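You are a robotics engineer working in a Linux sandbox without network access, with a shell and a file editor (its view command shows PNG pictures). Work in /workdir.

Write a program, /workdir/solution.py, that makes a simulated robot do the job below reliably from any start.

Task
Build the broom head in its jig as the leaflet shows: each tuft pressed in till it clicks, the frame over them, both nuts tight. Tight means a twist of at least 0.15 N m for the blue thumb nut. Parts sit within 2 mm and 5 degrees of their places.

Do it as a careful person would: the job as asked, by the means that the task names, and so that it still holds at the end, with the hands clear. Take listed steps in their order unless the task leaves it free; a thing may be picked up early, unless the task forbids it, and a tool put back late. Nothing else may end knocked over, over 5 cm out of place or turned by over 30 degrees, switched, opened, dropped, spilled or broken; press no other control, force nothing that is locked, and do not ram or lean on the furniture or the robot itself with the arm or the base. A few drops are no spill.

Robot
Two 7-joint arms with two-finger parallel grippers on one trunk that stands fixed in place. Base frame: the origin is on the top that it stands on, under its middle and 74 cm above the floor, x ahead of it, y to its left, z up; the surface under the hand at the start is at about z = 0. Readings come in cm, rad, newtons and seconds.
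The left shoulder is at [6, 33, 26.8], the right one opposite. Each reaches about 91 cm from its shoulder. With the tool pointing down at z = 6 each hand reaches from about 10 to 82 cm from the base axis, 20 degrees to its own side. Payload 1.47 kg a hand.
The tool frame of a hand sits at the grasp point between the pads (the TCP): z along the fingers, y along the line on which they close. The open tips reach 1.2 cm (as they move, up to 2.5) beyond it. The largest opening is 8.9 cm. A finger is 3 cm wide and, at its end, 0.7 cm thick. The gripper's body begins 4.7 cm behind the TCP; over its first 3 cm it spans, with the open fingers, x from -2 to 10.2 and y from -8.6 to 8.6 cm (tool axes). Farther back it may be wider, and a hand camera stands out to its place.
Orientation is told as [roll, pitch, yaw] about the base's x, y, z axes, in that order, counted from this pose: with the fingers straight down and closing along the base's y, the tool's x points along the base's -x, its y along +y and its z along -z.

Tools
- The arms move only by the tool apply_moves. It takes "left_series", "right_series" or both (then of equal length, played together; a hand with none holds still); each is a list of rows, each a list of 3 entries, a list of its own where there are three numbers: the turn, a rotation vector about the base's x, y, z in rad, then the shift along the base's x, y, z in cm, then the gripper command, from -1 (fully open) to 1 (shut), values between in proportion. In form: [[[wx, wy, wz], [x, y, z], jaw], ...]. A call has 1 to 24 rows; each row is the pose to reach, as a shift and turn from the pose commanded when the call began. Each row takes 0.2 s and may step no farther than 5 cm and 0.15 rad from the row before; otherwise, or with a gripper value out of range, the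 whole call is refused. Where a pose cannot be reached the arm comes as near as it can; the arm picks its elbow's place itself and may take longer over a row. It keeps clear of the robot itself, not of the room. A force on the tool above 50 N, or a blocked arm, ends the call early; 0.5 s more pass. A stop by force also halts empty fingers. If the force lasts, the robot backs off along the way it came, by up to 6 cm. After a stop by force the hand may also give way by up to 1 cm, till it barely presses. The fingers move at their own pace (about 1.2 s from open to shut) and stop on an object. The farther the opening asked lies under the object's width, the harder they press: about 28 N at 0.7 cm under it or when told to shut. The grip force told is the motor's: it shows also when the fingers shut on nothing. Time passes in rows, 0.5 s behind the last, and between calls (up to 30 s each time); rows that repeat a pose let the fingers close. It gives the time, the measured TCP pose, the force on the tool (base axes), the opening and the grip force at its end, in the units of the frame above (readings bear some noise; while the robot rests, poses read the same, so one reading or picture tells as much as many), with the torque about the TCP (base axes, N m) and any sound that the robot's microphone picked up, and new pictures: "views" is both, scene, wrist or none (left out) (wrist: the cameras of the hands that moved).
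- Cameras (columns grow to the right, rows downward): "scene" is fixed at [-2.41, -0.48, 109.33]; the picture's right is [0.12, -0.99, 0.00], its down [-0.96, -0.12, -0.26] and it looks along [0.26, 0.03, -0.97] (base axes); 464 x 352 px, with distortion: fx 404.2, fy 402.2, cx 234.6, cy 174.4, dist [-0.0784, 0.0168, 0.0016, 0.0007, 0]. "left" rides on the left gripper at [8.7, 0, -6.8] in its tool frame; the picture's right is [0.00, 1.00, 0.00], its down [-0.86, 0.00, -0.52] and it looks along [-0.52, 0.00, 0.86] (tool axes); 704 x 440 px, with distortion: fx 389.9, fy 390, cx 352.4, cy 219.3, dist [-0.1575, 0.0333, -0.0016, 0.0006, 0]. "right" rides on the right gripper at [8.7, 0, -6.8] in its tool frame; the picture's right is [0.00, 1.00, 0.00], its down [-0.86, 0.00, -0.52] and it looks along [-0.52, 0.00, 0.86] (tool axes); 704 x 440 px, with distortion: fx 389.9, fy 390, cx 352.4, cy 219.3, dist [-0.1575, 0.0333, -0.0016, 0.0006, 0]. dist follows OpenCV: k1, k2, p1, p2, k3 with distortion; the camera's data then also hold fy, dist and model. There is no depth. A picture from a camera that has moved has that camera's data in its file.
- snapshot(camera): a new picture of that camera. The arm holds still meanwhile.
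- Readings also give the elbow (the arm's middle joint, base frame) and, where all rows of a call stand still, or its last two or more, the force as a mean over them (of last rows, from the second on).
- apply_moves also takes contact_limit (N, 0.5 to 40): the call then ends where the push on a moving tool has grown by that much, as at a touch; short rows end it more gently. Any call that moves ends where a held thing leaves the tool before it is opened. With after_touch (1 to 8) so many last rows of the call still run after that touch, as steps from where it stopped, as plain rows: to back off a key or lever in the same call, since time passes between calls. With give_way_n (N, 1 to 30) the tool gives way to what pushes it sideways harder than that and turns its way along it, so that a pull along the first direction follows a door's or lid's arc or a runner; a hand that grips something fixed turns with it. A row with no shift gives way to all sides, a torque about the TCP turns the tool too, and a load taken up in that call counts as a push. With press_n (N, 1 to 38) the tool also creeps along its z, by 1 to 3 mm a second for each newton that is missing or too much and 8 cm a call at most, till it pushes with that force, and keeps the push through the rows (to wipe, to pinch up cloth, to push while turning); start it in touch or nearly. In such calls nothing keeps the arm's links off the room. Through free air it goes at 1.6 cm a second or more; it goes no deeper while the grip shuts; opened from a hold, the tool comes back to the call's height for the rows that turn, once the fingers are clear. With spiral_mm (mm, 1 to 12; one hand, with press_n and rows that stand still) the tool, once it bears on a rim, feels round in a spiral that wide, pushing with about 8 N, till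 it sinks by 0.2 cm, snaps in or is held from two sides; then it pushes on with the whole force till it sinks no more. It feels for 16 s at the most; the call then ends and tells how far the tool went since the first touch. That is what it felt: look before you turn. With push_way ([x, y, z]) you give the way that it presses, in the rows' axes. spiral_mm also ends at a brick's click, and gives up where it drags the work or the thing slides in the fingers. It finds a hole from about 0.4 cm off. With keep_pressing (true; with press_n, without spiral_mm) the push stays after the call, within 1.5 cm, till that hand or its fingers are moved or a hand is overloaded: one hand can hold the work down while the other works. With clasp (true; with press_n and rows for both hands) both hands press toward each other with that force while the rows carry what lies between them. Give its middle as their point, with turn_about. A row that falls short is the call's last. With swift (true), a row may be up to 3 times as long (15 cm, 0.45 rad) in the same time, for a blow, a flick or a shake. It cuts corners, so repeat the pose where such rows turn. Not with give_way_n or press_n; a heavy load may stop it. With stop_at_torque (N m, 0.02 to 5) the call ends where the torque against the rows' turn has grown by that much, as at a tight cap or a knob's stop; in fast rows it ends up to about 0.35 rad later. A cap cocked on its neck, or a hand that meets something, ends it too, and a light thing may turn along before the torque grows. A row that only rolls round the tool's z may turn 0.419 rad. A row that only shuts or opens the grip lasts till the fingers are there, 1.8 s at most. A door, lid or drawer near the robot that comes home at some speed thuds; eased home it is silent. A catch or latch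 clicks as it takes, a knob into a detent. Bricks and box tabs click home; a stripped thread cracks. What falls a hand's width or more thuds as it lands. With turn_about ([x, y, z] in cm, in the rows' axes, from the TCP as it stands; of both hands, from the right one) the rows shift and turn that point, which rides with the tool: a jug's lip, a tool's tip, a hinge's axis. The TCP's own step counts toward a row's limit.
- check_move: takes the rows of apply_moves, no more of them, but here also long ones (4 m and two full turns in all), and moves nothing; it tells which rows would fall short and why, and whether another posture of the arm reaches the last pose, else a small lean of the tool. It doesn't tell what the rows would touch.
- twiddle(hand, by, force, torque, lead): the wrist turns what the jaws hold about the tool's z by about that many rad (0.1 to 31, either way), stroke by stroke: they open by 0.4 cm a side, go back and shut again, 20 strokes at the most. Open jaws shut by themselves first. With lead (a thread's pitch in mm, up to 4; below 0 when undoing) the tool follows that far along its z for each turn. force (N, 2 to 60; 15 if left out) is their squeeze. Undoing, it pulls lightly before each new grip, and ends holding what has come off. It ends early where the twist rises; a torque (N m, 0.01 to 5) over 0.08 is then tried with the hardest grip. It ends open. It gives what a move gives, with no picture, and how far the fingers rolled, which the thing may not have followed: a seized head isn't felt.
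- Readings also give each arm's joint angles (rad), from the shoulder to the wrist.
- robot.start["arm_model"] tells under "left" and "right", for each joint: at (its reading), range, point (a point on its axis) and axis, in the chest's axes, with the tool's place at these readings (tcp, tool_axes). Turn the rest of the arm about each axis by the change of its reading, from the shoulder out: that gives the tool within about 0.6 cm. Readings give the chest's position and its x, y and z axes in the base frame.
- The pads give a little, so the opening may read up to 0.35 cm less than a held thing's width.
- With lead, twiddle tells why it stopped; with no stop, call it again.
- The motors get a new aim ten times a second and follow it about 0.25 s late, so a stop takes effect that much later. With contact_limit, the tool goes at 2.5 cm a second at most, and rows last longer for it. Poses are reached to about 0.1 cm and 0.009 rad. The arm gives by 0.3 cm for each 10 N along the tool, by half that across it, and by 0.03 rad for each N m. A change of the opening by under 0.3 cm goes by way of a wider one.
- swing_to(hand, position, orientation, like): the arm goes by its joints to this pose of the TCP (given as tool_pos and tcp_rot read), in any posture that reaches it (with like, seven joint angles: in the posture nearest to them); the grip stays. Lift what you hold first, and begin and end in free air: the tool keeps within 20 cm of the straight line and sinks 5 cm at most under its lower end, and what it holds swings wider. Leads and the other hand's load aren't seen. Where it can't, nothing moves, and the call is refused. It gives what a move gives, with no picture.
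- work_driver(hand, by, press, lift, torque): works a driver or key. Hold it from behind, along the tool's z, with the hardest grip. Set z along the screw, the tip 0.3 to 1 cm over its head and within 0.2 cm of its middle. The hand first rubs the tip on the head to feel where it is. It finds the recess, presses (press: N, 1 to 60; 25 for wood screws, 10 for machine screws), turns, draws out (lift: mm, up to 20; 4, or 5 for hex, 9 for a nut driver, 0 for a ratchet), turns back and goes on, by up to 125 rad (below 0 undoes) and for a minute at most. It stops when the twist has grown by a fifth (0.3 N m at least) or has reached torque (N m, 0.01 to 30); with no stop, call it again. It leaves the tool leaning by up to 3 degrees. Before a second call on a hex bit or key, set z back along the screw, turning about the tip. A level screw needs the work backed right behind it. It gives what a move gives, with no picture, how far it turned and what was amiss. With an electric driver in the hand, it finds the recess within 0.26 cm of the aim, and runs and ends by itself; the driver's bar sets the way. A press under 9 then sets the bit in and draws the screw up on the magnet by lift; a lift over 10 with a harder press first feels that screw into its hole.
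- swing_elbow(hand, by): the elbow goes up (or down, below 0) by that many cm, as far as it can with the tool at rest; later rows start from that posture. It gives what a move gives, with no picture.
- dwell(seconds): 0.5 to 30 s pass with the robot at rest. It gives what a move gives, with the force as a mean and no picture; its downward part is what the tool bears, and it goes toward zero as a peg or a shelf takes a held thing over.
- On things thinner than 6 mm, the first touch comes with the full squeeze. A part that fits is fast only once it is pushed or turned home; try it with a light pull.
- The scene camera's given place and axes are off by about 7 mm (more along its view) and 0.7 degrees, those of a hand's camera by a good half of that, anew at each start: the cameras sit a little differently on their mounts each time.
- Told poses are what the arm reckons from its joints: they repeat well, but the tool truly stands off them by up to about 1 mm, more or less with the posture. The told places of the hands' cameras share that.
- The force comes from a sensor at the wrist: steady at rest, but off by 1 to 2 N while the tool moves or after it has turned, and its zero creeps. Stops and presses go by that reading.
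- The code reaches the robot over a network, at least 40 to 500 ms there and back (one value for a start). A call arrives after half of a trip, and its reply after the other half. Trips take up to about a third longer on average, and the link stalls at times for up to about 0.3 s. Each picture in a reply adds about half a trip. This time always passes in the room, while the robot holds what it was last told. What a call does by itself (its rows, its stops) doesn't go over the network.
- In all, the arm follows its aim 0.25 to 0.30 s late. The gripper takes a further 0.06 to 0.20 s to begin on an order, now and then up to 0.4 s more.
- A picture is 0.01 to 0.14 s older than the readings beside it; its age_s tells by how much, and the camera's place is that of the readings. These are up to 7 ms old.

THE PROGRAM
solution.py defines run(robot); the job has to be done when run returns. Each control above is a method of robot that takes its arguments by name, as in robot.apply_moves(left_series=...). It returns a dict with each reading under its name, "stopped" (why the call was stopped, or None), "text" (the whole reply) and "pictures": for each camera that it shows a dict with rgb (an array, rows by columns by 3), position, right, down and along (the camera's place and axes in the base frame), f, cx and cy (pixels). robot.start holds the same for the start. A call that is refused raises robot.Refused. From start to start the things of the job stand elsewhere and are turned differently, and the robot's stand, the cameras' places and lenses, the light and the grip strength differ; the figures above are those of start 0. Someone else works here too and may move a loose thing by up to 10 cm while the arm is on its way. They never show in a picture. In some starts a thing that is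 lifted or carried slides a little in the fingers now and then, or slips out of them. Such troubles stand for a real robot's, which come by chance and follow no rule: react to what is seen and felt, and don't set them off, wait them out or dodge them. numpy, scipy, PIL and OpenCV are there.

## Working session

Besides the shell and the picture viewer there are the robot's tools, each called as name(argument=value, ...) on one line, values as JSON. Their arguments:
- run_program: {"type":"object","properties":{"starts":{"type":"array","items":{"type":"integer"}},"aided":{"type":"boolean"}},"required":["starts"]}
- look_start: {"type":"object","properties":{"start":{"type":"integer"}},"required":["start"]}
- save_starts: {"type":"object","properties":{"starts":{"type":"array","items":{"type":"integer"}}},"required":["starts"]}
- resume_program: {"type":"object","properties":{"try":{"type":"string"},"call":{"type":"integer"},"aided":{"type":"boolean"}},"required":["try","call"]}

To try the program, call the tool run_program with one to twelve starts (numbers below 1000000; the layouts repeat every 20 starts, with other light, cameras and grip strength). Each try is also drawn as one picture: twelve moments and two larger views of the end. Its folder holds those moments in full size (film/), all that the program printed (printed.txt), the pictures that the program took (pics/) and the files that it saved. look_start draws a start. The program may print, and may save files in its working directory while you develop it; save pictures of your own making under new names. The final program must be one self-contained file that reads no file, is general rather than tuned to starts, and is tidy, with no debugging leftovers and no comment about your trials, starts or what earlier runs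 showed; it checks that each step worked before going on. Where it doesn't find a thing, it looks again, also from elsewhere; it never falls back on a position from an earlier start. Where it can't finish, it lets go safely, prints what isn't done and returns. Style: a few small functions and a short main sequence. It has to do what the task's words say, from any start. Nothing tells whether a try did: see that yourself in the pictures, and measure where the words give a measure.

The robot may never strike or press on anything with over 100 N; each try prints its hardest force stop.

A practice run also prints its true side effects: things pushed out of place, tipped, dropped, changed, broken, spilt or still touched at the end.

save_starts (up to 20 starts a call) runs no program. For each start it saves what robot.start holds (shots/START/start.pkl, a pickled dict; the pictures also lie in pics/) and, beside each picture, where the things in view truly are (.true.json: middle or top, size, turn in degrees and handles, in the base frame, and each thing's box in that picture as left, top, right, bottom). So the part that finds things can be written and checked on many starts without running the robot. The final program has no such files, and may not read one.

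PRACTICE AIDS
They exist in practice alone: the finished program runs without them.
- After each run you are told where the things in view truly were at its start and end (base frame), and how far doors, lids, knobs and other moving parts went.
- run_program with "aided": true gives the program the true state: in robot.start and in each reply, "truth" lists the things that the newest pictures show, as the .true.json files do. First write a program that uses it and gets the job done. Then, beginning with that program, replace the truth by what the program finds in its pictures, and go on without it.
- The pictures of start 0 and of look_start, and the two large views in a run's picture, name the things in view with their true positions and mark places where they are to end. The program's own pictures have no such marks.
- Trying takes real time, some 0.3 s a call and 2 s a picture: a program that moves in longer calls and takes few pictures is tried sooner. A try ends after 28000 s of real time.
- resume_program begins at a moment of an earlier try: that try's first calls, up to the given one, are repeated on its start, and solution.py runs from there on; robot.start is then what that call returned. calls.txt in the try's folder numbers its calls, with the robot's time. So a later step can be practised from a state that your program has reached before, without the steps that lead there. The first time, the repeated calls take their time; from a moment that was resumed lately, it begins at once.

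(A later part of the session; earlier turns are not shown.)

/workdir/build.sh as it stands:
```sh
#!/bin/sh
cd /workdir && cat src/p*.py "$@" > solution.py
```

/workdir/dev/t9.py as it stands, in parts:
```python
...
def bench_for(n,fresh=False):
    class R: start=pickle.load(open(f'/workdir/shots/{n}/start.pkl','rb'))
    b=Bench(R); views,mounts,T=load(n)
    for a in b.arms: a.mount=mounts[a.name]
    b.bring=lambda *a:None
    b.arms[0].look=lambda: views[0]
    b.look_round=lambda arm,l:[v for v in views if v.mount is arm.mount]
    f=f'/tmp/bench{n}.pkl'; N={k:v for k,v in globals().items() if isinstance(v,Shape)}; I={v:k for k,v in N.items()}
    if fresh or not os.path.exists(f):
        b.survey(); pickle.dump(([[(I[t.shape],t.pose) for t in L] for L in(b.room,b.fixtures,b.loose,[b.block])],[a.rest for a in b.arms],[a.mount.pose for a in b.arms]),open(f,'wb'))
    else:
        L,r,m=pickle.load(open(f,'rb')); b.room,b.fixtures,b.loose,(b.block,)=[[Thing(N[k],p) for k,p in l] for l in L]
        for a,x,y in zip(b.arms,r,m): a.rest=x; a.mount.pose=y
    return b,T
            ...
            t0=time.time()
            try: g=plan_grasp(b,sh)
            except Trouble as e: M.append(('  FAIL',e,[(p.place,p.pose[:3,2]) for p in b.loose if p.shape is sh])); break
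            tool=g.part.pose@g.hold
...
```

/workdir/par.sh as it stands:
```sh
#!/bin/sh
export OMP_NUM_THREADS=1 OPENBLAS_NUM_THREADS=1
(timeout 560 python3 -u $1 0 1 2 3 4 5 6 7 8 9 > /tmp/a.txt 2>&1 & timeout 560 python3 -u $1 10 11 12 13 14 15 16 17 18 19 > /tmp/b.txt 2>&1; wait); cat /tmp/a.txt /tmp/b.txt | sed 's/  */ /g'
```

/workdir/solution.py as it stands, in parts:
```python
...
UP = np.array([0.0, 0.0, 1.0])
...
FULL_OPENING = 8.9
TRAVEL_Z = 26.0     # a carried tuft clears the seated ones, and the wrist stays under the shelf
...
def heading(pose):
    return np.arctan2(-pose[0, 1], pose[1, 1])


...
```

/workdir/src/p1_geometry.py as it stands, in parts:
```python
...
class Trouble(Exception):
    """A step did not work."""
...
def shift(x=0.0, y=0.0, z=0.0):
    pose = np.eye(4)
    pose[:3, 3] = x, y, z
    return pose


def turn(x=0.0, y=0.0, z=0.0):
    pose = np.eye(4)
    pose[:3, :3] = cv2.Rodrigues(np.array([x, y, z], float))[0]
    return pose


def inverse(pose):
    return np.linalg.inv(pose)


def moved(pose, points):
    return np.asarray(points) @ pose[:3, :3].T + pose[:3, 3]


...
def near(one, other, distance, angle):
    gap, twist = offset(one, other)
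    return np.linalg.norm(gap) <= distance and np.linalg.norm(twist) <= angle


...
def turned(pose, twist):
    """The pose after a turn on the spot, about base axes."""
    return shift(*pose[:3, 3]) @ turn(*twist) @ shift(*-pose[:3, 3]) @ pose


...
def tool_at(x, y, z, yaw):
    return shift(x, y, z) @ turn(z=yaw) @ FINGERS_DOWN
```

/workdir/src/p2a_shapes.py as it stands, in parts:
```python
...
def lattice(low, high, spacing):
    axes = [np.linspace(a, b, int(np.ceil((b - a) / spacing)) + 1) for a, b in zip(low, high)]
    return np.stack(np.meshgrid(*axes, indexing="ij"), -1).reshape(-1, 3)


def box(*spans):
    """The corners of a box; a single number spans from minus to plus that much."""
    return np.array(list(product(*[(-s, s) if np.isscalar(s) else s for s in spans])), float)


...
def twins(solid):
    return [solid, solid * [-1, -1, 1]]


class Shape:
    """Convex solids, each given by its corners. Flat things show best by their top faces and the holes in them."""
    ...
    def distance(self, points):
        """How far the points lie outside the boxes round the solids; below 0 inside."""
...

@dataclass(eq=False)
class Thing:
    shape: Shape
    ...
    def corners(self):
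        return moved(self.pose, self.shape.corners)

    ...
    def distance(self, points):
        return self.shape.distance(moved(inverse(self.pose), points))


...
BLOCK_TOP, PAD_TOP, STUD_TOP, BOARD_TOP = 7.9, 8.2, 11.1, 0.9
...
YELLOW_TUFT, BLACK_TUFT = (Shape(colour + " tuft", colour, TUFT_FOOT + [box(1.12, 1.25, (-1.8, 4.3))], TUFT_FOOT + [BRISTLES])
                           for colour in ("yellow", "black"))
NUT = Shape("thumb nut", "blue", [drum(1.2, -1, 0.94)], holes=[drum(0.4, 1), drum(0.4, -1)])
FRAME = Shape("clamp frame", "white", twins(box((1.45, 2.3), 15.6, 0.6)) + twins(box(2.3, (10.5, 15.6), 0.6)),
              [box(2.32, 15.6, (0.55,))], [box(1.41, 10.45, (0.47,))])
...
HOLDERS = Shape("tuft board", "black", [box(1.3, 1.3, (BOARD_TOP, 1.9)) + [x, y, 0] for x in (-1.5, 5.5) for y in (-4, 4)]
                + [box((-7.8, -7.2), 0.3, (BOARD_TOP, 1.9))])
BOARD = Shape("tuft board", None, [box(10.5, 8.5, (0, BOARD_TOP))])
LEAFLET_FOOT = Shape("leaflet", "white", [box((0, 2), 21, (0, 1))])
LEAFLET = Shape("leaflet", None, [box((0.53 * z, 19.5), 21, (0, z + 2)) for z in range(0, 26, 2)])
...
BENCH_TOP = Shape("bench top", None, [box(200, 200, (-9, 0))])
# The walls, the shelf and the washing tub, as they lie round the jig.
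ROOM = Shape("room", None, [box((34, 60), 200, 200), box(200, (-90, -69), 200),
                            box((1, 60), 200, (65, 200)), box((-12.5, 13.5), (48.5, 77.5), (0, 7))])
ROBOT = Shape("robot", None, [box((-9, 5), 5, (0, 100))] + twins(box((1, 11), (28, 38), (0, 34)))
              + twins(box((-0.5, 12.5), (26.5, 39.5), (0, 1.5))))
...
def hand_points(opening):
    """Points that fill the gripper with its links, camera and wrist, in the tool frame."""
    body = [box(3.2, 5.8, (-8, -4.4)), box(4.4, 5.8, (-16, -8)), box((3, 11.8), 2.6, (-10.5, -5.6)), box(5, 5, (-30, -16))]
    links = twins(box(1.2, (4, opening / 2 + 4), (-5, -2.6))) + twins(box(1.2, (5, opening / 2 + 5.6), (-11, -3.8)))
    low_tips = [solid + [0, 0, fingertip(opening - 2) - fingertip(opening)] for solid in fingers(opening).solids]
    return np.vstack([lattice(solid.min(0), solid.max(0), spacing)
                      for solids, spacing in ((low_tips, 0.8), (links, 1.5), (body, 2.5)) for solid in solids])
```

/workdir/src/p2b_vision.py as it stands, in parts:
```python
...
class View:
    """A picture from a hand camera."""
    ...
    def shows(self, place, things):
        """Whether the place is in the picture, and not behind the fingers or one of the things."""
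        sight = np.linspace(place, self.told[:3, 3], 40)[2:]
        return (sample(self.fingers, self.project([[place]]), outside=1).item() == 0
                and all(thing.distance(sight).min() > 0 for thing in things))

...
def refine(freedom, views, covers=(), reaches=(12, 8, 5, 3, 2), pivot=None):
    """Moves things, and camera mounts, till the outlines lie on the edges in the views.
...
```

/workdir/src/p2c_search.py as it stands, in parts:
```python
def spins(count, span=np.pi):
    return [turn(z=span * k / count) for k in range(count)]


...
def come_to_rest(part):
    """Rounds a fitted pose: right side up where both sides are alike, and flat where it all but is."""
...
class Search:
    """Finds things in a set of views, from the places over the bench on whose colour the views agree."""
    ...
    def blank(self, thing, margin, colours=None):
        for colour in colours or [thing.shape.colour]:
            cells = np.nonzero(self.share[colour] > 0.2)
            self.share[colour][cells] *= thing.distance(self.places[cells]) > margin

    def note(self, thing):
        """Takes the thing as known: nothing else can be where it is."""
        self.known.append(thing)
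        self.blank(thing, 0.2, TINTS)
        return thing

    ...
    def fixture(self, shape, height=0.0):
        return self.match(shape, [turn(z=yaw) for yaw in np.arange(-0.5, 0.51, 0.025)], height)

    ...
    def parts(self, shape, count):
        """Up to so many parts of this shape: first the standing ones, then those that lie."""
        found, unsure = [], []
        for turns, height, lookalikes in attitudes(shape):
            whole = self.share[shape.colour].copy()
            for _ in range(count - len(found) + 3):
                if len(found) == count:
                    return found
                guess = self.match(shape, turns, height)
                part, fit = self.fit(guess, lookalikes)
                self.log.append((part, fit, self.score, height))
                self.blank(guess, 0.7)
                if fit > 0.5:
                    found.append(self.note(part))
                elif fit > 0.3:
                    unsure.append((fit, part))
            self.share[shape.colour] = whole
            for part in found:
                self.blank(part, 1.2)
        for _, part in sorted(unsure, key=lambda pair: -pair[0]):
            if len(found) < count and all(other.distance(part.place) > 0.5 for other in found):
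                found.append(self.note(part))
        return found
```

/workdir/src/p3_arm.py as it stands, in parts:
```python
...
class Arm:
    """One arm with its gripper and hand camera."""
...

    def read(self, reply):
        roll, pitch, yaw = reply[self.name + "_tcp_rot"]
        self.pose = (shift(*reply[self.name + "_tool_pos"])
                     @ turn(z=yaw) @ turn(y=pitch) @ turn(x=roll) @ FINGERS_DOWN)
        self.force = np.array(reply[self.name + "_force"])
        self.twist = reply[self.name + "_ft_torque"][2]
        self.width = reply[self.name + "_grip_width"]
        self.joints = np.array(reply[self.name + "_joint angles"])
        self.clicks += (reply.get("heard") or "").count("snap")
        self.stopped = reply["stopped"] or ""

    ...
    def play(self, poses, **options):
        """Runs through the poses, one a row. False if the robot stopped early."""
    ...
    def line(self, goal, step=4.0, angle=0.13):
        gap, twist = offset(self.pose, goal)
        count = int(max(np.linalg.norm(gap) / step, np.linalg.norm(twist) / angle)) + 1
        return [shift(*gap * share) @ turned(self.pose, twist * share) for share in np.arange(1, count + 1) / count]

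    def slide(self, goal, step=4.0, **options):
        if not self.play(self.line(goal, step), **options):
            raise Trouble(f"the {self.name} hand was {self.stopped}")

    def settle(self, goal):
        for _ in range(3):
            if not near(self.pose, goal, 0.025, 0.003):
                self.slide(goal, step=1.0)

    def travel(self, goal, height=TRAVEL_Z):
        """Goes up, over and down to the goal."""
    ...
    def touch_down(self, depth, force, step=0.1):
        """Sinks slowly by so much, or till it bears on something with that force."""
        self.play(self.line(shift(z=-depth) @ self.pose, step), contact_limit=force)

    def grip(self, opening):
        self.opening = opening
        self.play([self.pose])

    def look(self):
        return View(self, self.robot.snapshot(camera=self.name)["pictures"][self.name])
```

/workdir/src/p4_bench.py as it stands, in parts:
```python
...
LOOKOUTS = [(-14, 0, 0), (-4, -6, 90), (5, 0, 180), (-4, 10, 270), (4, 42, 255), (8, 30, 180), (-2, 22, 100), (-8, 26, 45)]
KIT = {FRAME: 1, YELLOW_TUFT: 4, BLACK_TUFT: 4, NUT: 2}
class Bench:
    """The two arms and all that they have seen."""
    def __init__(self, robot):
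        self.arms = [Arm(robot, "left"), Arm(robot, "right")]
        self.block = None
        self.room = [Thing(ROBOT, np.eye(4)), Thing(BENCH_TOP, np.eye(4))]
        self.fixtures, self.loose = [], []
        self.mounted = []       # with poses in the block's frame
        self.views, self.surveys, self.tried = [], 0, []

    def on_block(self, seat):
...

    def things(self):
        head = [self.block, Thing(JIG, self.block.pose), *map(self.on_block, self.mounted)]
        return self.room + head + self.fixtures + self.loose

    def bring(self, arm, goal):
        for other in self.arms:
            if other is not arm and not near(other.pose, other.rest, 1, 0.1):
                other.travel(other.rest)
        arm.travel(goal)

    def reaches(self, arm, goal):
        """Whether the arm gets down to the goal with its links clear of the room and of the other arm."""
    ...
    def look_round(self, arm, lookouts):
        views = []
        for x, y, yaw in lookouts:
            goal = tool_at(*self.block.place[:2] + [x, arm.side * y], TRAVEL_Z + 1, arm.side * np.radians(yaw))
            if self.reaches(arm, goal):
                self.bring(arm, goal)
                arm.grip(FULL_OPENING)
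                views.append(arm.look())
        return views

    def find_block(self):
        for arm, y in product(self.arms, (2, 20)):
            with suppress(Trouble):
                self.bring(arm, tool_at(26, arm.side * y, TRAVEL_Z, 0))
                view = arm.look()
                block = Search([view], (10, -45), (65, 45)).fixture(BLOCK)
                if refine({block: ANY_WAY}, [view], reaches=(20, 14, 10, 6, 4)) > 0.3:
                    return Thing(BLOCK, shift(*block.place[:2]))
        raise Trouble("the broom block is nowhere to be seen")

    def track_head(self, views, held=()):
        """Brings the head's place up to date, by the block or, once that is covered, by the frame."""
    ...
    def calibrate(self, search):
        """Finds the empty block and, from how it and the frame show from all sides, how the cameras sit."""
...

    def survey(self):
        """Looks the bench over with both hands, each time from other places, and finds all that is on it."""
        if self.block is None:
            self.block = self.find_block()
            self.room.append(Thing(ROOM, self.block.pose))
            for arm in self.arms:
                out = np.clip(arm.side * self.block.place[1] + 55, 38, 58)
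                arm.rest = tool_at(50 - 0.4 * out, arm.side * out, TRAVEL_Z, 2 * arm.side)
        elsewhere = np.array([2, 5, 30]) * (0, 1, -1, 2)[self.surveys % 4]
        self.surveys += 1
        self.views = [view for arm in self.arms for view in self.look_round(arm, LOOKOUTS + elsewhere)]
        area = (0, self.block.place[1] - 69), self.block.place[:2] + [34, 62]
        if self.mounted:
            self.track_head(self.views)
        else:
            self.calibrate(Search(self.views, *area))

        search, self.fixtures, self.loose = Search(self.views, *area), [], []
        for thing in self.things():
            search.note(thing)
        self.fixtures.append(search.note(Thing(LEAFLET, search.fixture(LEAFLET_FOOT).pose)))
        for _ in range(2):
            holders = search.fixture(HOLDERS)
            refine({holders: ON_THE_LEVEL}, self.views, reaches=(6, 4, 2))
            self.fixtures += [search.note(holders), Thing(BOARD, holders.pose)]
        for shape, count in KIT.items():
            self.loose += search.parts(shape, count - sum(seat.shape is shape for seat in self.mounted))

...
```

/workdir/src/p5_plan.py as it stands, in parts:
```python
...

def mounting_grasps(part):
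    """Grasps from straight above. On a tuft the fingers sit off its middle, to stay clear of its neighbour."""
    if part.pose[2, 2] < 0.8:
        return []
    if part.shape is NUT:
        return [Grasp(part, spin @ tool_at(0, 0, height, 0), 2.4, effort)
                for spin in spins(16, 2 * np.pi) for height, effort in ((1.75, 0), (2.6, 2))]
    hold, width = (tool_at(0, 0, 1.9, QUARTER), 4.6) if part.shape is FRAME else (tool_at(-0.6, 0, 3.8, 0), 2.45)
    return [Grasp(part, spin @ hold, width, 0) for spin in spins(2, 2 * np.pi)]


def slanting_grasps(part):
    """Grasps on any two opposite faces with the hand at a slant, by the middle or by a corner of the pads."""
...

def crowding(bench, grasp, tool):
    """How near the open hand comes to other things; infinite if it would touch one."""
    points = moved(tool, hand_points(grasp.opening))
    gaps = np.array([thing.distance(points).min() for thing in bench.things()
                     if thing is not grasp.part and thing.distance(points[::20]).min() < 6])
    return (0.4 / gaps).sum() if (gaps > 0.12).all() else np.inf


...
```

```bash
cd /workdir && python3 - <<'E'
p='src/p2a_shapes.py'; s=open(p).read()
s=s.replace('''# The walls, the shelf and the washing tub, as they lie round the jig.
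ROOM = Shape("room", None, [box((34, 60), 200, 200), box(200, (-90, -69), 200),
                            box((1, 60), 200, (65, 200)), box((-12.5, 13.5), (48.5, 77.5), (0, 7))])''',
'''# The walls with the shelf, and the washing tub, as they lie round the jig.
WALLS = Shape("walls", None, [box((34, 60), 200, 200), box(200, (-90, -69), 200), box((1, 60), 200, (65, 200))])
TUB = Shape("washing tub", "blue", [box((-12.5, 13.5), (48.5, 77.5), (0, 7))])''')
s=s.replace("links = twins(box(1.2, (4, opening / 2 + 4), (-5, -2.6))) + twins(box(1.2, (5, opening / 2 + 5.6), (-11, -3.8)))",
"links = twins(box(1.2, (4, opening / 2 + 3.4), (-5, -2.6))) + twins(box(1, (5, opening / 3 + 5.9), (-10, -4)))")
open(p,'w').write(s)

p='src/p2c_search.py'; s=open(p).read()
s=s.replace("range(count - len(found) + 3)","range(count - len(found) + 6)")
open(p,'w').write(s)

p='src/p4_bench.py'; s=open(p).read()
a=s.index("    def survey(self):")
s=s[:a]+'''    def place_room(self):
        """Takes the walls' places from the jig's, and gives each hand a resting place between them."""
        self.room[2:] = Thing(WALLS, self.block.pose), Thing(TUB, self.block.pose)
        for arm in self.arms:
            out = np.clip(arm.side * self.block.place[1] + 55, 38, 58)
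            arm.rest = tool_at(50 - 0.4 * out, arm.side * out, TRAVEL_Z, 2 * arm.side)

    def part_at(self, seat, views):
        """The part that the views show on or just over the seat, or None."""
        place = self.on_block(seat)
        others = [self.on_block(other) for other in self.mounted if other is not seat]
        covers = others if seat.shape is FRAME else [thing for thing in others if thing.shape is seat.shape]
        views = [view for view in views if seat.shape is FRAME or view.shows(place.place, others)]
        part = Thing(seat.shape, shift(z=0.4) @ place.pose)
        if views and refine({part: ANY_WAY}, views, covers) > 0.4 and np.linalg.norm((part.place - place.place)[:2]) < 0.6:
            return come_to_rest(part)
        return None

    def survey(self, seat):
        """Looks the bench over with both hands, each time from other places, and finds all that is on it."""
        if self.block is None:
            self.block = self.find_block()
            self.place_room()
        elsewhere = np.array([2, 5, 30]) * (0, 1, -1, 2)[self.surveys % 4]
        self.surveys += 1
        self.views = [view for arm in self.arms for view in self.look_round(arm, LOOKOUTS + elsewhere)]
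        area = (0, self.block.place[1] - 69), self.block.place[:2] + [34, 62]
        if self.mounted:
            self.track_head(self.views)
        else:
            self.calibrate(Search(self.views, *area))
            self.place_room()

        search, self.fixtures = Search(self.views, *area), []
        self.loose = list(filter(None, [self.part_at(seat, self.views)]))
        for thing in self.things():
            search.note(thing)
        search.blank(Thing(ROBOT, np.eye(4)), 2.5, TINTS)
        search.blank(Thing(TUB, self.block.pose @ np.diag([1, 1, 3, 1])), 1.2)
        self.fixtures.append(search.note(Thing(LEAFLET, search.fixture(LEAFLET_FOOT).pose)))
        for _ in range(2):
            holders = search.fixture(HOLDERS)
            refine({holders: ON_THE_LEVEL}, self.views, reaches=(6, 4, 2))
            self.fixtures += [search.note(holders), Thing(BOARD, holders.pose)]
        for shape, count in KIT.items():
            self.loose += search.parts(shape, count - sum(part.shape is shape for part in self.mounted + self.loose))
'''
s=s.replace('''    def bring(self, arm, goal):
        for other in self.arms:
            if other is not arm and not near(other.pose, other.rest, 1, 0.1):
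                other.travel(other.rest)
        arm.travel(goal)''','''    def bring(self, arm, goal, height=TRAVEL_Z):
        for other in self.arms:
            if other is not arm and not near(other.pose, other.rest, 3, 0.1):
                other.travel(other.rest)
        arm.travel(goal, height)''')
s=s.replace("if refine({block: ANY_WAY}, [view], reaches=(20, 14, 10, 6, 4)) > 0.3:","if refine({block: ON_THE_LEVEL + 0.02}, [view], reaches=(20, 14, 10, 8)) > 0.3:")
open(p,'w').write(s)

p='src/p5_plan.py'; s=open(p).read()
a=s.index("def crowding(")
s=s[:a]+'''def standing(grasp):
    """The attitude in which the hand can stand the part up from this grasp, or None."""
    for attitude in [turn(), turn(y=np.pi)] if grasp.part.shape is NUT else [turn()]:
        if (attitude @ grasp.hold)[2, 2] < -0.45 and clears_bench(grasp, attitude):
            return attitude
    return None


def laid_down(shape, attitude):
    """The pose in which the shape rests on the bench at the origin."""
    return shift(*-attitude[:2, 3], -Thing(shape, attitude).bottom) @ attitude


def clears_bench(grasp, attitude):
    tool = laid_down(grasp.part.shape, attitude) @ grasp.hold
    return moved(tool, hand_points(grasp.opening))[:, 2].min() > CLEARANCE


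def crowding(bench, grasp, pose):
    """How near the open hand comes to other things with the part in this pose; infinite if it would touch one."""
    points = moved(pose @ grasp.hold, hand_points(grasp.opening))
    gaps = np.array([thing.distance(points).min() for thing in bench.things()
                     if thing is not grasp.part and thing.distance(points[::20]).min() < 6])
    return (0.4 / gaps).sum() if (gaps > CLEARANCE).all() else np.inf


def free_spots(bench, grasp):
    """Level places on the bench or on a board; first the roomy ones that are near and easy to reach."""
    x, y, _ = bench.block.place
    spots = lattice([18, y - 44, 0], [x + 16, y + 44, 0], 3)
    room = np.full(len(spots), 7.0)
    for thing in bench.things():
        if thing.shape is BOARD:
            inside = (thing.shape.corners.max(0) - abs(moved(inverse(thing.pose), spots)))[:, :2].min(1)
            spots[inside > 0, 2] = BOARD_TOP
            room = np.minimum(room, 1.5 * abs(inside))
        elif thing is not grasp.part and thing.shape is not BENCH_TOP:
            room = np.minimum(room, thing.distance(spots * [1, 1, 0] + UP))
    stretch = abs(np.linalg.norm((spots - grasp.arm.shoulder)[:, :2], axis=1) - 42)
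    efforts = stretch / 6 + np.linalg.norm(spots - grasp.part.place, axis=1) / 30 - room
    return [spots[index] for index in np.argsort(efforts) if room[index] > 2.5]


def find_spot(bench, attitude, *grasps):
    """A pose in the clear, in this attitude, in which the hand has room for each of the grasps; or None."""
    arm, attitude = grasps[0].arm, laid_down(grasps[0].part.shape, attitude)
    for spot in free_spots(bench, grasps[0])[:60]:
        poses = [shift(*spot) @ spin @ attitude for spin in spins(12, 2 * np.pi)]
        efforts = [sum(crowding(bench, grasp, pose) for grasp in grasps) for pose in poses]
        for index in np.argsort(efforts):
            if efforts[index] < 4 and all(bench.reaches(arm, poses[index] @ grasp.hold) for grasp in grasps):
                return poses[index]
    return None


def workable(bench, grasps):
    """The grasps that a hand can take, the easiest first. Those that were tried before come late."""
    options = []
    for grasp, room in product(grasps, (1.8, 0.9)):
        tool = grasp.part.pose @ grasp.hold
        grasp = replace(grasp, room=room)
        effort = grasp.effort + 1.5 / room + crowding(bench, grasp, grasp.part.pose)
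        for arm in bench.arms:
            stretch = abs(np.linalg.norm(moved(tool, [0, 0, -25]) - arm.shoulder) - 38) / 15
            repeats = sum(arm is other and near(tool, pose, 1, 0.3) for other, pose in bench.tried)
            options.append(replace(grasp, arm=arm, effort=effort + stretch + 3 * repeats))
    for grasp in sorted(options, key=lambda option: option.effort):
        if grasp.effort < np.inf and bench.reaches(grasp.arm, grasp.part.pose @ grasp.hold):
            yield grasp


def plan_grasp(bench, parts):
    """A grasp on one of the parts, and where to set it down first if it can't be mounted from that grasp.

    Such a part is stood up in the clear or, failing that, laid where there is room to stand it up next.
    """
    for grasp in workable(bench, [grasp for part in parts for grasp in mounting_grasps(part)]):
        return grasp, None
    slanting = [grasp for part in parts for grasp in slanting_grasps(part)]
    righting = sorted((grasp for grasp in slanting if standing(grasp) is not None), key=lambda grasp: grasp.effort)
    for grasp in islice(workable(bench, righting), 8):
        if (spot := find_spot(bench, standing(grasp), grasp)) is not None:
            return grasp, spot
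    for grasp in islice(workable(bench, [grasp for grasp in slanting if clears_bench(grasp, grasp.part.pose)]), 4):
        sequels = [sequel for sequel in righting if sequel.part is grasp.part and clears_bench(sequel, grasp.part.pose)]
        if (spot := find_spot(bench, grasp.part.pose, grasp, *sequels[:1])) is not None:
            return grasp, spot
    raise Trouble("none is in sight and in reach")
'''
a=s.index("@dataclass\nclass Grasp"); b=s.index("def mounting_grasps")
s=s[:a]+'''CLEARANCE = 0.12


@dataclass
class Grasp:
    part: Thing
    hold: np.ndarray    # the tool's pose in the part's frame
    width: float
    effort: float
    room: float = 0.9   # how much wider the fingers open
    arm: Arm = None

    @property
    def opening(self):
        return self.width + self.room

    @property
    def held(self):
        return Thing(self.part.shape, self.arm.pose @ inverse(self.hold))


'''+s[b:]
s=s.replace("tool_at(0, 0, 1.9, QUARTER)","tool_at(0, 0, 2.0, QUARTER)")
open(p,'w').write(s)

p='dev/t9.py'; s=open(p).read()
s=s.replace("try: g=plan_grasp(b,sh)","try: g,g_spot=plan_grasp(b,[p for p in b.loose if p.shape is sh])").replace("g.spot","g_spot").replace("'  FAIL',e","'  FAIL',sh.name").replace("b.survey();","b.survey(Thing(YELLOW_TUFT,shift(0,-1.3,11.2)@turn(z=QUARTER)));")
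open(p,'w').write(s)
E
rm /tmp/bench*.pkl; ./par.sh dev/t9.py
```

```text
== 0 11 [0. 0.] 40s r1.5 r1.6 l2.4 l2.6 l1.3 l1.4 l1.6 l1.5 l5.0 r3.2 
 FAIL thumb nut [(array([43.54, 22.92, 1.25]), array([-0.99, -0.11, 0.02]))]
== 1 11 [0. 0.] 24s r1.1 r1.6 r1.6 r1.7 l1.3 l1.5 r2.4 l1.6 l5.0 l2.2 l3.1 
 black l [22. 41. 4.] tilt 0 tool 30>30 cam -0.5 e 2.7 [53. 40. 4.] 1s
== 2 11 [0. 0.] 23s r1.2 r1.6 r1.7 r1.1 l1.0 l1.5 l1.6 r2.0 r5.1 r2.9 r3.6 
 yellow r [ 23. -32. 4.] tilt 0 tool 15>15 cam -0.3 e 2.8 [ 44. -49. 4.] 1s
== 3 11 [0. 0.] 25s r1.4 r1.1 r1.1 r1.1 l1.1 l2.5 l3.1 l1.1 r5.2 l2.5 r4.3 
 yellow r [ 51. -27. 4.] tilt 0 tool 15>15 cam 0.3 e 2.1 [ 44. -49. 4.] 3s
 yellow r [51. -9. 4.] tilt 0 tool 15>15 cam 0.3 e 2.6 [18. 7. 4.] 2s
 yellow r [ 53. -33. 1.] tilt 92 tool 0>0 cam 0.0 e 4.7 [ 44. -49. 1.] 1s
 yellow r [ 44. -49. 1.] tilt 92 tool 30>62 cam -0.5 e 5.4 [ 44. -49. 4.] 0s
 black l [22. 31. 4.] tilt 0 tool 30>30 cam -0.5 e 2.7 [47. 36. 4.] 1s
== 4 11 [0. 0.] 19s r0.9 r1.4 l1.8 l1.6 l1.3 l1.4 l2.0 l1.4 l5.5 r2.5 r2.4 
 yellow l [ 9. -19. 4.] tilt 0 tool 30>30 cam 0.5 e 3.3 [ 18. -13. 4.] 1s
 black l [23. 35. 5.] tilt 0 tool 30>30 cam 0.5 e 2.7 [48. 45. 4.] 1s
 blue r [15. 24. 1.] tilt 0 tool 15>15 cam -0.3 e 6.0 [ 48. -25. 1.] 4s
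== 5 11 [0. 0.] 28s r1.4 l1.5 r1.8 r1.1 l1.4 l1.7 r2.1 r1.1 r5.1 r4.1 l2.3 
 yellow r [ 22. -45. 1.] tilt 91 tool 45>46 cam 0.7 e 6.9 [ 44. -49. 4.] 0s
 black r [15. 17. 4.] tilt 0 tool 15>15 cam -0.3 e 2.6 [18. 7. 4.] 1s
 blue l [28. 31. 2.] tilt 0 tool 15>15 cam -0.3 e 5.6 [18. -8. 1.] 5s
== 6 11 [0. 0.] 20s r1.1 r1.3 r1.7 l2.0 l1.0 l1.4 l1.2 l1.2 l5.5 r3.1 l2.6 
 black l [24. 49. 5.] tilt 0 tool 15>15 cam -0.3 e 2.3 [47. 45. 4.] 2s
 black l [18. 34. 4.] tilt 0 tool 45>45 cam 0.7 e 3.6 [47. 45. 4.] 1s
 blue l [35. 31. 1.] tilt 27 tool 30>57 cam 0.5 e 6.0 [47. 45. 1.] 3s
== 7 11 [0. 0.] 24s r1.2 l1.3 r1.3 r1.4 l1.4 l1.6 l1.7 l1.0 l5.5 r5.5 l2.1 
 black l [21. 34. 4.] tilt 0 tool 30>30 cam 0.5 e 3.0 [18. -6. 4.] 2s
 blue l [22. 51. 1.] tilt 0 tool 15>15 cam -0.3 e 5.1 [18. -6. 1.] 6s
== 8 11 [0. 0.] 36s r1.3 r1.6 l2.6 l5.3 l1.5 l1.6 l2.1 r2.6 l5.0 l2.9 r8.5 
== 9 11 [0. 0.] 21s r1.0 r1.2 r1.2 r1.1 l1.6 l1.4 r2.4 l1.1 r5.0 l2.7 r2.9 
 yellow r [ 22. -36. 5.] tilt 0 tool 15>15 cam 0.3 e 2.9 [ 48. -44. 4.] 1s
 yellow r [ 17. -30. 4.] tilt 0 tool 30>30 cam -0.5 e 3.0 [ 48. -38. 4.] 1s
 yellow r [ 50. -27. 2.] tilt 96 tool 1>1 cam 0.0 e 4.6 [ 48. -26. 2.] 1s
 yellow r [ 48. -26. 2.] tilt 96 tool 45>51 cam 0.7 e 6.5 [ 48. -26. 4.] 0s
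 black l [17. 28. 4.] tilt 0 tool 30>30 cam -0.5 e 3.1 [48. 32. 4.] 1s
== 10 11 [0. 0.] 25s r1.4 r1.5 r1.5 r2.0 l1.5 l1.9 l3.3 l1.2 r5.1 l4.4 r2.3 
 black l [24. 38. 4.] tilt 0 tool 15>15 cam -0.3 e 2.7 [18. -8. 4.] 2s
 blue r [ 25. -33. 1.] tilt 0 tool 15>15 cam 0.3 e 5.5 [ 44. -49. 1.] 3s
== 11 11 [0. 0.] 28s l1.2 r1.3 r1.6 l2.7 l1.2 l1.6 l1.5 l1.4 l5.5 r3.5 l2.1 
 black l [22. 58. 1.] tilt 91 tool 30>61 cam -0.5 e 5.9 [21. 59. 4.] 0s
 blue l [22. 38. 1.] tilt 0 tool 30>30 cam 0.5 e 5.9 [18. -6. 1.] 3s
== 12 11 [0. 0.] 22s r1.3 r1.3 r1.7 l1.1 l1.0 l1.6 l2.0 l1.1 l5.1 l3.4 
 yellow l [49. 6. 4.] tilt 0 tool 15>15 cam 0.3 e 3.1 [18. -7. 4.] 2s
 black l [27. 42. 5.] tilt 0 tool 15>15 cam -0.3 e 2.3 [18. -7. 4.] 1s
 blue l [42. 24. 1.] tilt 86 tool 60>60 cam 0.9 e 8.7 [53. 34. 1.] 2s
 blue l [53. 34. 1.] tilt 86 tool 0>0 cam -0.0 e 4.3 [53. 34. 1.] 1s
 blue l [53. 34. 1.] tilt 86 tool 15>15 cam 0.3 e 4.2 [53. 34. 1.] 1s
== 13 10 [0. 0.] 32s r1.5 r2.6 r1.0 r1.0 l1.1 l1.5 r1.3 r5.6 r4.1 
 yellow r [ 25. -35. 5.] tilt 0 tool 15>15 cam -0.3 e 2.6 [ 42. -54. 4.] 2s
 yellow r [ 17. -43. 4.] tilt 0 tool 15>15 cam -0.3 e 2.7 [ 42. -54. 4.] 1s
 black r [47. 17. 1.] tilt 90 tool 15>15 cam -0.3 e 6.9 [ 50. -39. 1.] 1s
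 black r [ 50. -39. 1.] tilt 90 tool 30>60 cam -0.5 e 5.9 [ 50. -39. 4.] 0s
 FAIL black tuft []
 blue l [41. 10. 1.] tilt 86 tool 30>30 cam 0.5 e 6.2 [47. 19. 1.] 1s
 blue l [47. 19. 1.] tilt 86 tool 0>0 cam -0.0 e 3.9 [47. 19. 1.] 1s
 blue l [47. 19. 1.] tilt 86 tool 0>0 cam -0.0 e 3.9 [47. 19. 1.] 1s
== 14 10 [0. 0.] 27s l1.5 l1.4 r1.3 l1.2 l1.3 l1.4 l1.2 r5.6 r2.2 l2.7 
 yellow l [11. -4. 4.] tilt 0 tool 15>15 cam -0.3 e 2.2 [18. -8. 4.] 3s
 yellow r [ 12. -14. 4.] tilt 0 tool 30>30 cam -0.5 e 2.6 [ 50. -29. 4.] 3s
 yellow l [11. 15. 4.] tilt 0 tool 15>15 cam 0.3 e 2.6 [18. -8. 4.] 2s
 black l [17. 37. 4.] tilt 0 tool 45>45 cam 0.7 e 4.0 [18. -8. 4.] 1s
 FAIL black tuft []
== 15 11 [0. 0.] 20s r1.2 r1.4 r1.6 r1.9 l1.2 r1.5 l1.5 l1.5 r5.1 r3.6 l4.0 
== 16 11 [0. 0.] 20s r1.4 r1.5 r1.7 l2.3 l1.0 l1.5 r2.4 l1.1 l5.0 r2.3 r4.0 
 black l [22. 40. 4.] tilt 0 tool 30>30 cam -0.5 e 2.8 [18. -7. 4.] 1s
== 17 11 [0. 0.] 29s r1.3 r1.5 l1.5 r2.1 l1.5 l1.9 l2.0 r1.1 l5.5 r2.2 l2.6 
 black r [23. 34. 1.] tilt 94 tool 45>49 cam 0.7 e 7.9 [18. 6. 4.] 1s
== 18 11 [0. 0.] 21s r1.0 r1.7 r2.0 r1.1 l1.5 l1.7 l1.6 r1.9 r5.0 l3.9 r2.3 
 yellow r [ 15. -24. 4.] tilt 0 tool 30>30 cam 0.5 e 3.1 [18. 7. 4.] 1s
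 blue r [ 22. -32. 1.] tilt 0 tool 30>30 cam 0.5 e 5.9 [ 44. -49. 1.] 2s
== 19 11 [0. 0.] 23s r1.3 r1.4 r1.7 l2.5 l1.3 l1.2 r2.4 l2.7 l5.0 r4.6 l5.3 
```

```bash
cd /workdir && cat > src/p6_handling.py <<'E'


# ---------------------------------------------------------------- handling

# Ways in which a part may have slid between the pads, in the tool's frame.
SLIDES = [turn(y=pitch) for pitch in (0, 0.12, -0.12, 0.26, -0.26)] + [shift(x=0.7), shift(x=-0.7), shift(z=0.6)]


def take(bench, grasp):
    """Checks from close by that the part is still there, and grips it."""
    arm, part = grasp.arm, grasp.part
    bench.grasp = grasp
    bench.tried.append((arm, part.pose @ grasp.hold))
    arm.grip(grasp.opening)
    bench.bring(arm, part.pose @ grasp.hold @ shift(z=-6))
    bench.loose.remove(part)
    view, seen = arm.look(), replace(part)
    fit = refine({seen: ON_THE_LEVEL}, [view], reaches=(14, 10, 6, 4))
    if fit < 0.25 and view.shows(part.place, bench.things()):
        raise Trouble("it is no longer where it was")
    if fit > 0.45 and not near(seen.pose, part.pose, 0.3, np.inf):
        part.pose = seen.pose
    arm.slide(part.pose @ grasp.hold @ shift(z=-4))
    arm.slide(part.pose @ grasp.hold, step=0.4, contact_limit=6)
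    arm.settle(part.pose @ grasp.hold)
    arm.grip(grasp.width - SQUEEZE)
    if not grasp.holds:
        raise Trouble("the fingers missed it")
    bench.tried.pop()


def refit_hold(grasp, view, covers=()):
    """Sees how the part sits in the fingers by now."""
    if not grasp.holds:
        raise Trouble("it slipped out of the fingers")
    tool = grasp.arm.pose
    rivals = [Thing(grasp.part.shape, tool @ slide @ inverse(grasp.hold)) for slide in SLIDES]
    fits = [refine({rival: IN_THE_HAND}, [view], covers, (14, 10, 6, 4, 3), pivot=tool) for rival in rivals]
    fits[0] += 0.05
    if max(fits) > 0.3:
        grasp.hold = inverse(rivals[np.argmax(fits)].pose) @ tool


def let_go(bench):
    """Opens the hand and draws it back."""
    grasp, bench.grasp = bench.grasp, None
    with suppress(Trouble):
        grasp.arm.grip(max(grasp.width, grasp.arm.width) + 0.9)
        if grasp.arm.pose[2, 3] < TRAVEL_Z - 4:
            grasp.arm.slide(grasp.arm.pose @ shift(z=-4), step=1.0)


def set_down(bench, spot):
    grasp, arm = bench.grasp, bench.grasp.arm
    bench.bring(arm, shift(z=3) @ spot @ grasp.hold)
    refit_hold(grasp, arm.look())
    arm.settle(shift(z=0.8) @ spot @ grasp.hold)
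    arm.touch_down(1.3, 3)
    bench.loose.append(come_to_rest(grasp.held))
    let_go(bench)


def fetch(bench, seat):
    """Grips a part for the seat the right way, by way of other places where need be."""
    for _ in range(4):
        parts = [part for part in bench.loose if part.shape is seat.shape]
        grasp, spot = plan_grasp(bench, [part for part in parts if bench.is_at(part, seat, 9)] or parts)
        take(bench, grasp)
        if spot is None:
            return
        set_down(bench, spot)
    raise Trouble("it cannot be stood up")


def back_off(bench, seat):
    """Ends a step that failed: leaves a part that has entered its seat there, and sets any other down."""
    grasp = bench.grasp
    with suppress(Trouble):
        if grasp and grasp.holds and not bench.is_at(grasp.held, seat, ENTRY[seat.shape] - 0.3):
            spot = None if seat.shape is FRAME or standing(grasp) is None else find_spot(bench, standing(grasp), grasp)
            set_down(bench, grasp.part.pose if spot is None else spot)
    if bench.grasp:
        let_go(bench)
E
cat > src/p7_task.py <<'E'


# ---------------------------------------------------------------- the job

# How far over its seat a part is when it meets the rim of its socket or the tips of the studs.
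ENTRY = {YELLOW_TUFT: 1.0, BLACK_TUFT: 1.0, FRAME: 2.8, NUT: 1.5}
OVER_THE_TUFTS = 7.3
# Where to try for a hole, across and along the row, from where it shows.
PECKS = [(0, 0), (0, 0), (0, 0.13), (0, -0.13), (0.13, 0), (-0.13, 0), (0, 0.26), (0, -0.26), (0, 0.4), (0, -0.4)]
TIGHT = 0.27    # N m


class Fitting:
    """A held part on its way into its seat. The hand's camera faces the open end of the row."""

    def __init__(self, bench, seat):
        self.bench, self.seat, self.grasp, self.arm = bench, seat, bench.grasp, bench.grasp.arm
        self.side = np.sign(seat.place[1] or -heading(self.arm.pose))
        seat.pose = shift(*seat.place) @ turn(z=-self.side * QUARTER - heading(self.grasp.hold))

    @property
    def height(self):
        return self.grasp.held.place[2] - self.seat.place[2]

    def tool(self, height, across=0.0, along=0.0):
        """The tool's pose with the part so high over its seat and so far aside."""
        return self.bench.block.pose @ shift(across, along, height) @ self.seat.pose @ self.grasp.hold

    def line_up(self):
        view = self.arm.look()
        hiders = [self.bench.on_block(seat) for seat in self.bench.mounted if self.seat.shape in (seat.shape, FRAME)]
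        refit_hold(self.grasp, view, hiders)
        if self.seat.shape is not FRAME:
            self.bench.track_head([view], [self.grasp.held])

    def feel_past(self, rim, force):
        """Lowers the part past a rim at this height; where it bears on the rim, lifts it and tries beside."""
        for aside in PECKS:
            self.arm.settle(self.tool(rim + 0.5))
            self.line_up()
            self.arm.settle(self.tool(rim + 0.4, *aside))
            self.arm.touch_down(1.0, force)
            if self.height < rim - 0.35:
                return
            self.arm.slide(shift(z=0.5) @ self.arm.pose)
        raise Trouble("it does not go in")

    def offer(self):
        """Carries the part over and starts it into its seat."""
        rims = [OVER_THE_TUFTS] * (self.seat.shape is FRAME) + [ENTRY[self.seat.shape]]
        if self.bench.is_at(self.grasp.held, self.seat, rims[-1] - 0.3):
            return
        is_tuft = self.seat.shape not in (FRAME, NUT)
        self.bench.bring(self.arm, self.tool(rims[0] + 2.5, along=2 * self.side * is_tuft), 25 if is_tuft else 21)
        self.line_up()
        for rim in rims:
            self.feel_past(rim, 9 if is_tuft else 4)

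    def press(self):
        """Presses a tuft in till it clicks."""
        for force in (10, 18):
            if self.arm.clicks == self.clicks:
                self.arm.touch_down(self.height + 0.6, force)
        if self.arm.clicks == self.clicks:
            raise Trouble("it does not click")

    def lower(self):
        """Lowers the frame onto the block."""
        self.arm.touch_down(self.height + 0.5, 6, step=0.15)
        if self.height > 0.5:
            raise Trouble("it sticks above the block")

    def regrip(self, axis, yaw):
        self.arm.grip(self.grasp.width + 0.9)
        goal = tool_at(*axis[:2], self.seat.place[2] + 1.8, yaw)
        self.arm.play(self.arm.line(goal, angle=0.4), swift=True)
        self.arm.grip(self.grasp.width - SQUEEZE)
        if not self.grasp.holds:
            raise Trouble("it came off the stud")

    def screw(self):
        """Runs a nut down in quarter turns, which keep the fingers clear of the tufts, and tightens it."""
        arm, axis, snug = self.arm, self.grasp.held.place, False
        start = heading(self.bench.block.pose) - self.side * QUARTER + QUARTER / 2
        for _ in range(40):
            self.regrip(axis, start)
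            slack, end = arm.twist, shift(z=-0.08) @ turned(arm.pose, -QUARTER * UP)
            snug = snug or not arm.play(arm.line(end, angle=0.2), swift=True, stop_at_torque=0.1)
            for pose in arm.line(end, angle=0.05) if snug else []:
                arm.play([pose], swift=True)
                if arm.twist - slack > TIGHT:
                    return
            snug = arm.twist - slack > 0.08
        raise Trouble("it does not get tight")


def mount(bench, seat, drive_home):
    """Fetches a part and fits it. After a mishap, looks the bench over and tries again."""
    for attempt in range(7):
        try:
            if attempt or not bench.mounted or seat.shape is FRAME:
                bench.survey(seat)
            fetch(bench, seat)
            fitting = Fitting(bench, seat)
            fitting.clicks = fitting.arm.clicks
            fitting.offer()
            drive_home(fitting)
            bench.mounted.append(seat)
            let_go(bench)
            return True
        except Trouble as trouble:
            print(f"Trouble with a {seat.shape.name}: {trouble}")
            back_off(bench, seat)
    return False


def leaflet_steps():
    """The seats, in the block's frame and in the leaflet's order, each with what drives its part home."""
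    return ([(Thing(YELLOW_TUFT, shift(0, y, 11.2)), Fitting.press) for y in SOCKETS[[3, 4, 2, 5]]]
            + [(Thing(BLACK_TUFT, shift(0, y, 11.2)), Fitting.press) for y in SOCKETS[[1, 0, 6, 7]]]
            + [(Thing(FRAME, shift(z=8.9)), Fitting.lower)]
            + [(Thing(NUT, shift(0, y, 10.5)), Fitting.screw) for y in STUDS])


def run(robot):
    bench, steps = Bench(robot), leaflet_steps()
    bench.clear_hands()
    while steps and mount(bench, *steps[0]):
        steps.pop(0)
    bench.clear_hands()
    print("Not fitted: " + ", ".join(seat.shape.name for seat, _ in steps) if steps else "The broom head is built.")
E
python3 - <<'E'
p='/workdir/src/p4_bench.py'; s=open(p).read()
s=s.replace('''        self.views, self.surveys, self.tried = [], 0, []
''','''        self.views, self.surveys = [], 0
        self.grasp, self.tried = None, []
''')
s=s.replace('''    def things(self):''','''    def is_at(self, part, seat, height):
        """Whether the part is right over its seat, and no higher than this."""
        gap = part.place - self.on_block(seat).place
        return np.linalg.norm(gap[:2]) < 0.6 and -1 < gap[2] < height

    def things(self):''')
s=s.replace("> 0.4 and np.linalg.norm((part.place - place.place)[:2]) < 0.6:","> 0.4 and self.is_at(part, seat, 3):")
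s=s.replace('''    def bring(self''','''    def clear_hands(self):
        """Sends both hands to rest; one that finds the other in its way gets a second turn."""
        for arm in self.arms * 2:
            if not arm.resting:
                with suppress(Trouble):
                    arm.travel(arm.rest)

    def bring(self''')
s=s.replace("if other is not arm and not near(other.pose, other.rest, 3, 0.1):","if other is not arm and not other.resting:")
open(p,'w').write(s)
p='/workdir/src/p3_arm.py'; s=open(p).read()
s=s.replace('''    def read(self, reply):''','''    @property
    def resting(self):
        return near(self.pose, self.rest, 3, 0.1)

    def read(self, reply):''')
s=s.replace('''    def look(self):
''','''    def look(self):
        self.play([self.pose])
''')
open(p,'w').write(s)
p='/workdir/src/p5_plan.py'; s=open(p).read()
s=s.replace('''    @property
    def held(self):''','''    @property
    def holds(self):
        return self.arm.opening < self.width and abs(self.arm.width - self.width) < 0.45

    @property
    def held(self):''')
s=s.replace("CLEARANCE = 0.12\n","CLEARANCE = 0.12\nSQUEEZE = 0.9\n")
open(p,'w').write(s)
p='/workdir/src/p4_bench.py'; s=open(p).read()
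s=s.replace('''                arm.grip(FULL_OPENING)
''','''                arm.opening = FULL_OPENING
''')
open(p,'w').write(s)
E
cat > dev/log.py <<'E'


# ---- dev logging
import pickle as _pk, time as _time, traceback as _tb
np.set_printoptions(suppress=True,precision=2,linewidth=200)
_S=dict(t=0,truth={},n=0,bench=None,calls=0)
def L(*a):
    with open('log.txt','a') as f: print('%4d %6.0f'%(_S['calls'],_S['t']),*a,file=f)
def _truth(r):
    _S['t']=r.get('time',_S['t'])
    if r.get('truth'): _S['truth']=r['truth']
def _tr(th):
    key={'yellow':'yellow br','black':'black br','blue':'nut','white':'frame','red':'block'}[th.shape.colour]
    c=[t for t in _S['truth'] if key in t['name']]
    if not c: return ''
    t=min(c,key=lambda t:np.linalg.norm(th.place-t['centre']))
    return 'err %s tilt %s/%.0f dyaw %.0f'%(th.place-t['centre'],t.get('tilt'),np.degrees(np.arccos(np.clip(th.pose[2,2],-1,1))),(np.degrees(heading(th.pose))-t['yaw']+45)%90-45)
_N={v:k for k,v in list(globals().items()) if isinstance(v,Shape)}
def _pack(ts): return [(_N[t.shape],t.pose.copy()) for t in ts]
def _wrap(owner,name,before=None,after=None):
    f=getattr(owner,name) if owner else globals()[name]
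    def g(*a,**k):
        s=before(*a,**k) if before else None
        r=f(*a,**k)
        if after: after(r,s,*a,**k)
        return r
    if owner: setattr(owner,name,g)
    else: globals()[name]=g
def _rd(arm,r):
    _truth(r)
    if r.get('heard') or r.get('stopped'): L('     .',arm.name[0],r.get('heard'),(r.get('stopped') or '')[:150],r[arm.name+'_tool_pos'],r[arm.name+'_force'])
_wrap(Arm,'read',_rd)
def _cnt(*a,**k): _S['calls']+=1
_wrap(Arm,'order',_cnt)
def _look(self):
    self.play([self.pose]); r=self.robot.snapshot(camera=self.name); _truth(r); _cnt()
    p=r['pictures'][self.name]; b=_S['bench']; _S['n']+=1
    d=dict(arm=self.name,pose=self.pose,width=self.width,pic={**p,'rgb':cv2.imencode('.png',p['rgb'])[1]},truth=r.get('truth'),mount=self.mount.pose,
      block=b.block and b.block.pose,mounted=_pack(b.mounted),grasp=b.grasp and (_N[b.grasp.part.shape],b.grasp.part.pose,b.grasp.hold,b.grasp.holds))
    _pk.dump(d,open('v%03d.pkl'%_S['n'],'wb'))
    return View(self,p)
Arm.look=_look
_wrap(Bench,'__init__',after=lambda r,s,b,rob:_S.update(bench=b))
_Q=[]
_wrap(None,'refine',after=lambda r,s,*a,**k:_Q.append(round(float(r),2)))
def _state(b):
    _pk.dump(dict(lists=[_pack(x) for x in(b.room,b.fixtures,b.loose,b.mounted,[b.block])],rest=[a.rest for a in b.arms],mounts=[a.mount.pose for a in b.arms],surveys=b.surveys),open('state%04d.pkl'%_S['calls'],'wb'))
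def _sv(r,s,b,seat):
    L('SURVEY v%d-%d'%(s+1,_S['n']),'block',b.block.place[:2],_tr(b.block),'loose',len(b.loose),'mounted',len(b.mounted))
    for p in b.loose: L('       ',p.shape.name,p.place,_tr(p))
_wrap(Bench,'survey',lambda *a:_S['n'],_sv)
def _tk(b,g):
    _Q.clear(); L('  take',g.arm.name,g.part.shape.name,g.part.place,'tilt %.0f tool %.0f effort %.1f room %.1f'%(*np.degrees(np.arccos(np.clip([g.part.pose[2,2],-(g.part.pose@g.hold)[2,2]],-1,1))),g.effort,g.room)); return g.part.place.copy()
_wrap(None,'take',_tk,lambda r,s,b,g:L('    taken v%d'%_S['n'],_Q[-1:],'moved',g.part.place-s,'w',g.arm.width,_tr(g.held)))
def _rh(r,s,g,view,covers=()):
    d=inverse(g.hold)@s; a=inverse(g.hold)[:3,3]-inverse(s)[:3,3]
    L('    hold v%d'%_S['n'],_Q[-len(SLIDES):],'d',a,np.degrees(Rotation.from_matrix(d[:3,:3]).as_rotvec()).round(1),_tr(g.held))
_wrap(None,'refit_hold',lambda g,*a:g.hold.copy(),_rh)
_wrap(Bench,'track_head',lambda b,*a:b.block.pose.copy(),lambda r,s,b,*a:L('    head',_Q[-1],(b.block.place-s[:3,3])[:2],'%.2f'%np.degrees(heading(b.block.pose)),_tr(b.block)[:18]))
def _td(r,s,arm,*a,**k):
    g=_S['bench'].grasp; L('    touch',a,'z %.2f>%.2f'%(s[2],g.held.place[2]),'xy',(g.held.place-s)[:2],'F',arm.force,_tr(g.held))
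_wrap(Arm,'touch_down',lambda *a,**k:_S['bench'].grasp.held.place,_td)
_wrap(None,'set_down',lambda b,spot:L('  set_down',spot[:3,3]),lambda r,s,b,spot:L('    set',b.loose[-1].place,_tr(b.loose[-1])))
_wrap(Fitting,'regrip',lambda f,*a:L('      stroke tw %.2f'%f.arm.twist,'F',f.arm.force,'w',f.arm.width,'j7 %.2f'%f.arm.joints[6],_tr(f.bench.on_block(f.seat))))
def _mb(b,seat,*a):
    if b.block: _state(b)
    L('MOUNT',len(b.mounted),seat.shape.name,seat.place)
_wrap(None,'mount',_mb,lambda r,s,b,seat,*a:L('  ->',r,_tr(b.on_block(seat)),'tw',[a.twist for a in b.arms]))
_wrap(None,'back_off',lambda b,seat:L('TROUBLE v%d'%_S['n'],_Q[-1:],_tb.format_exc().strip().split('\n')[-1][:400],[f.name for f in _tb.extract_tb(__import__('sys').exc_info()[2]) if f.name!='g']))
E
./build.sh dev/log.py && python3 -c "import solution" && wc -l solution.py
```

```text
1153 solution.py
```

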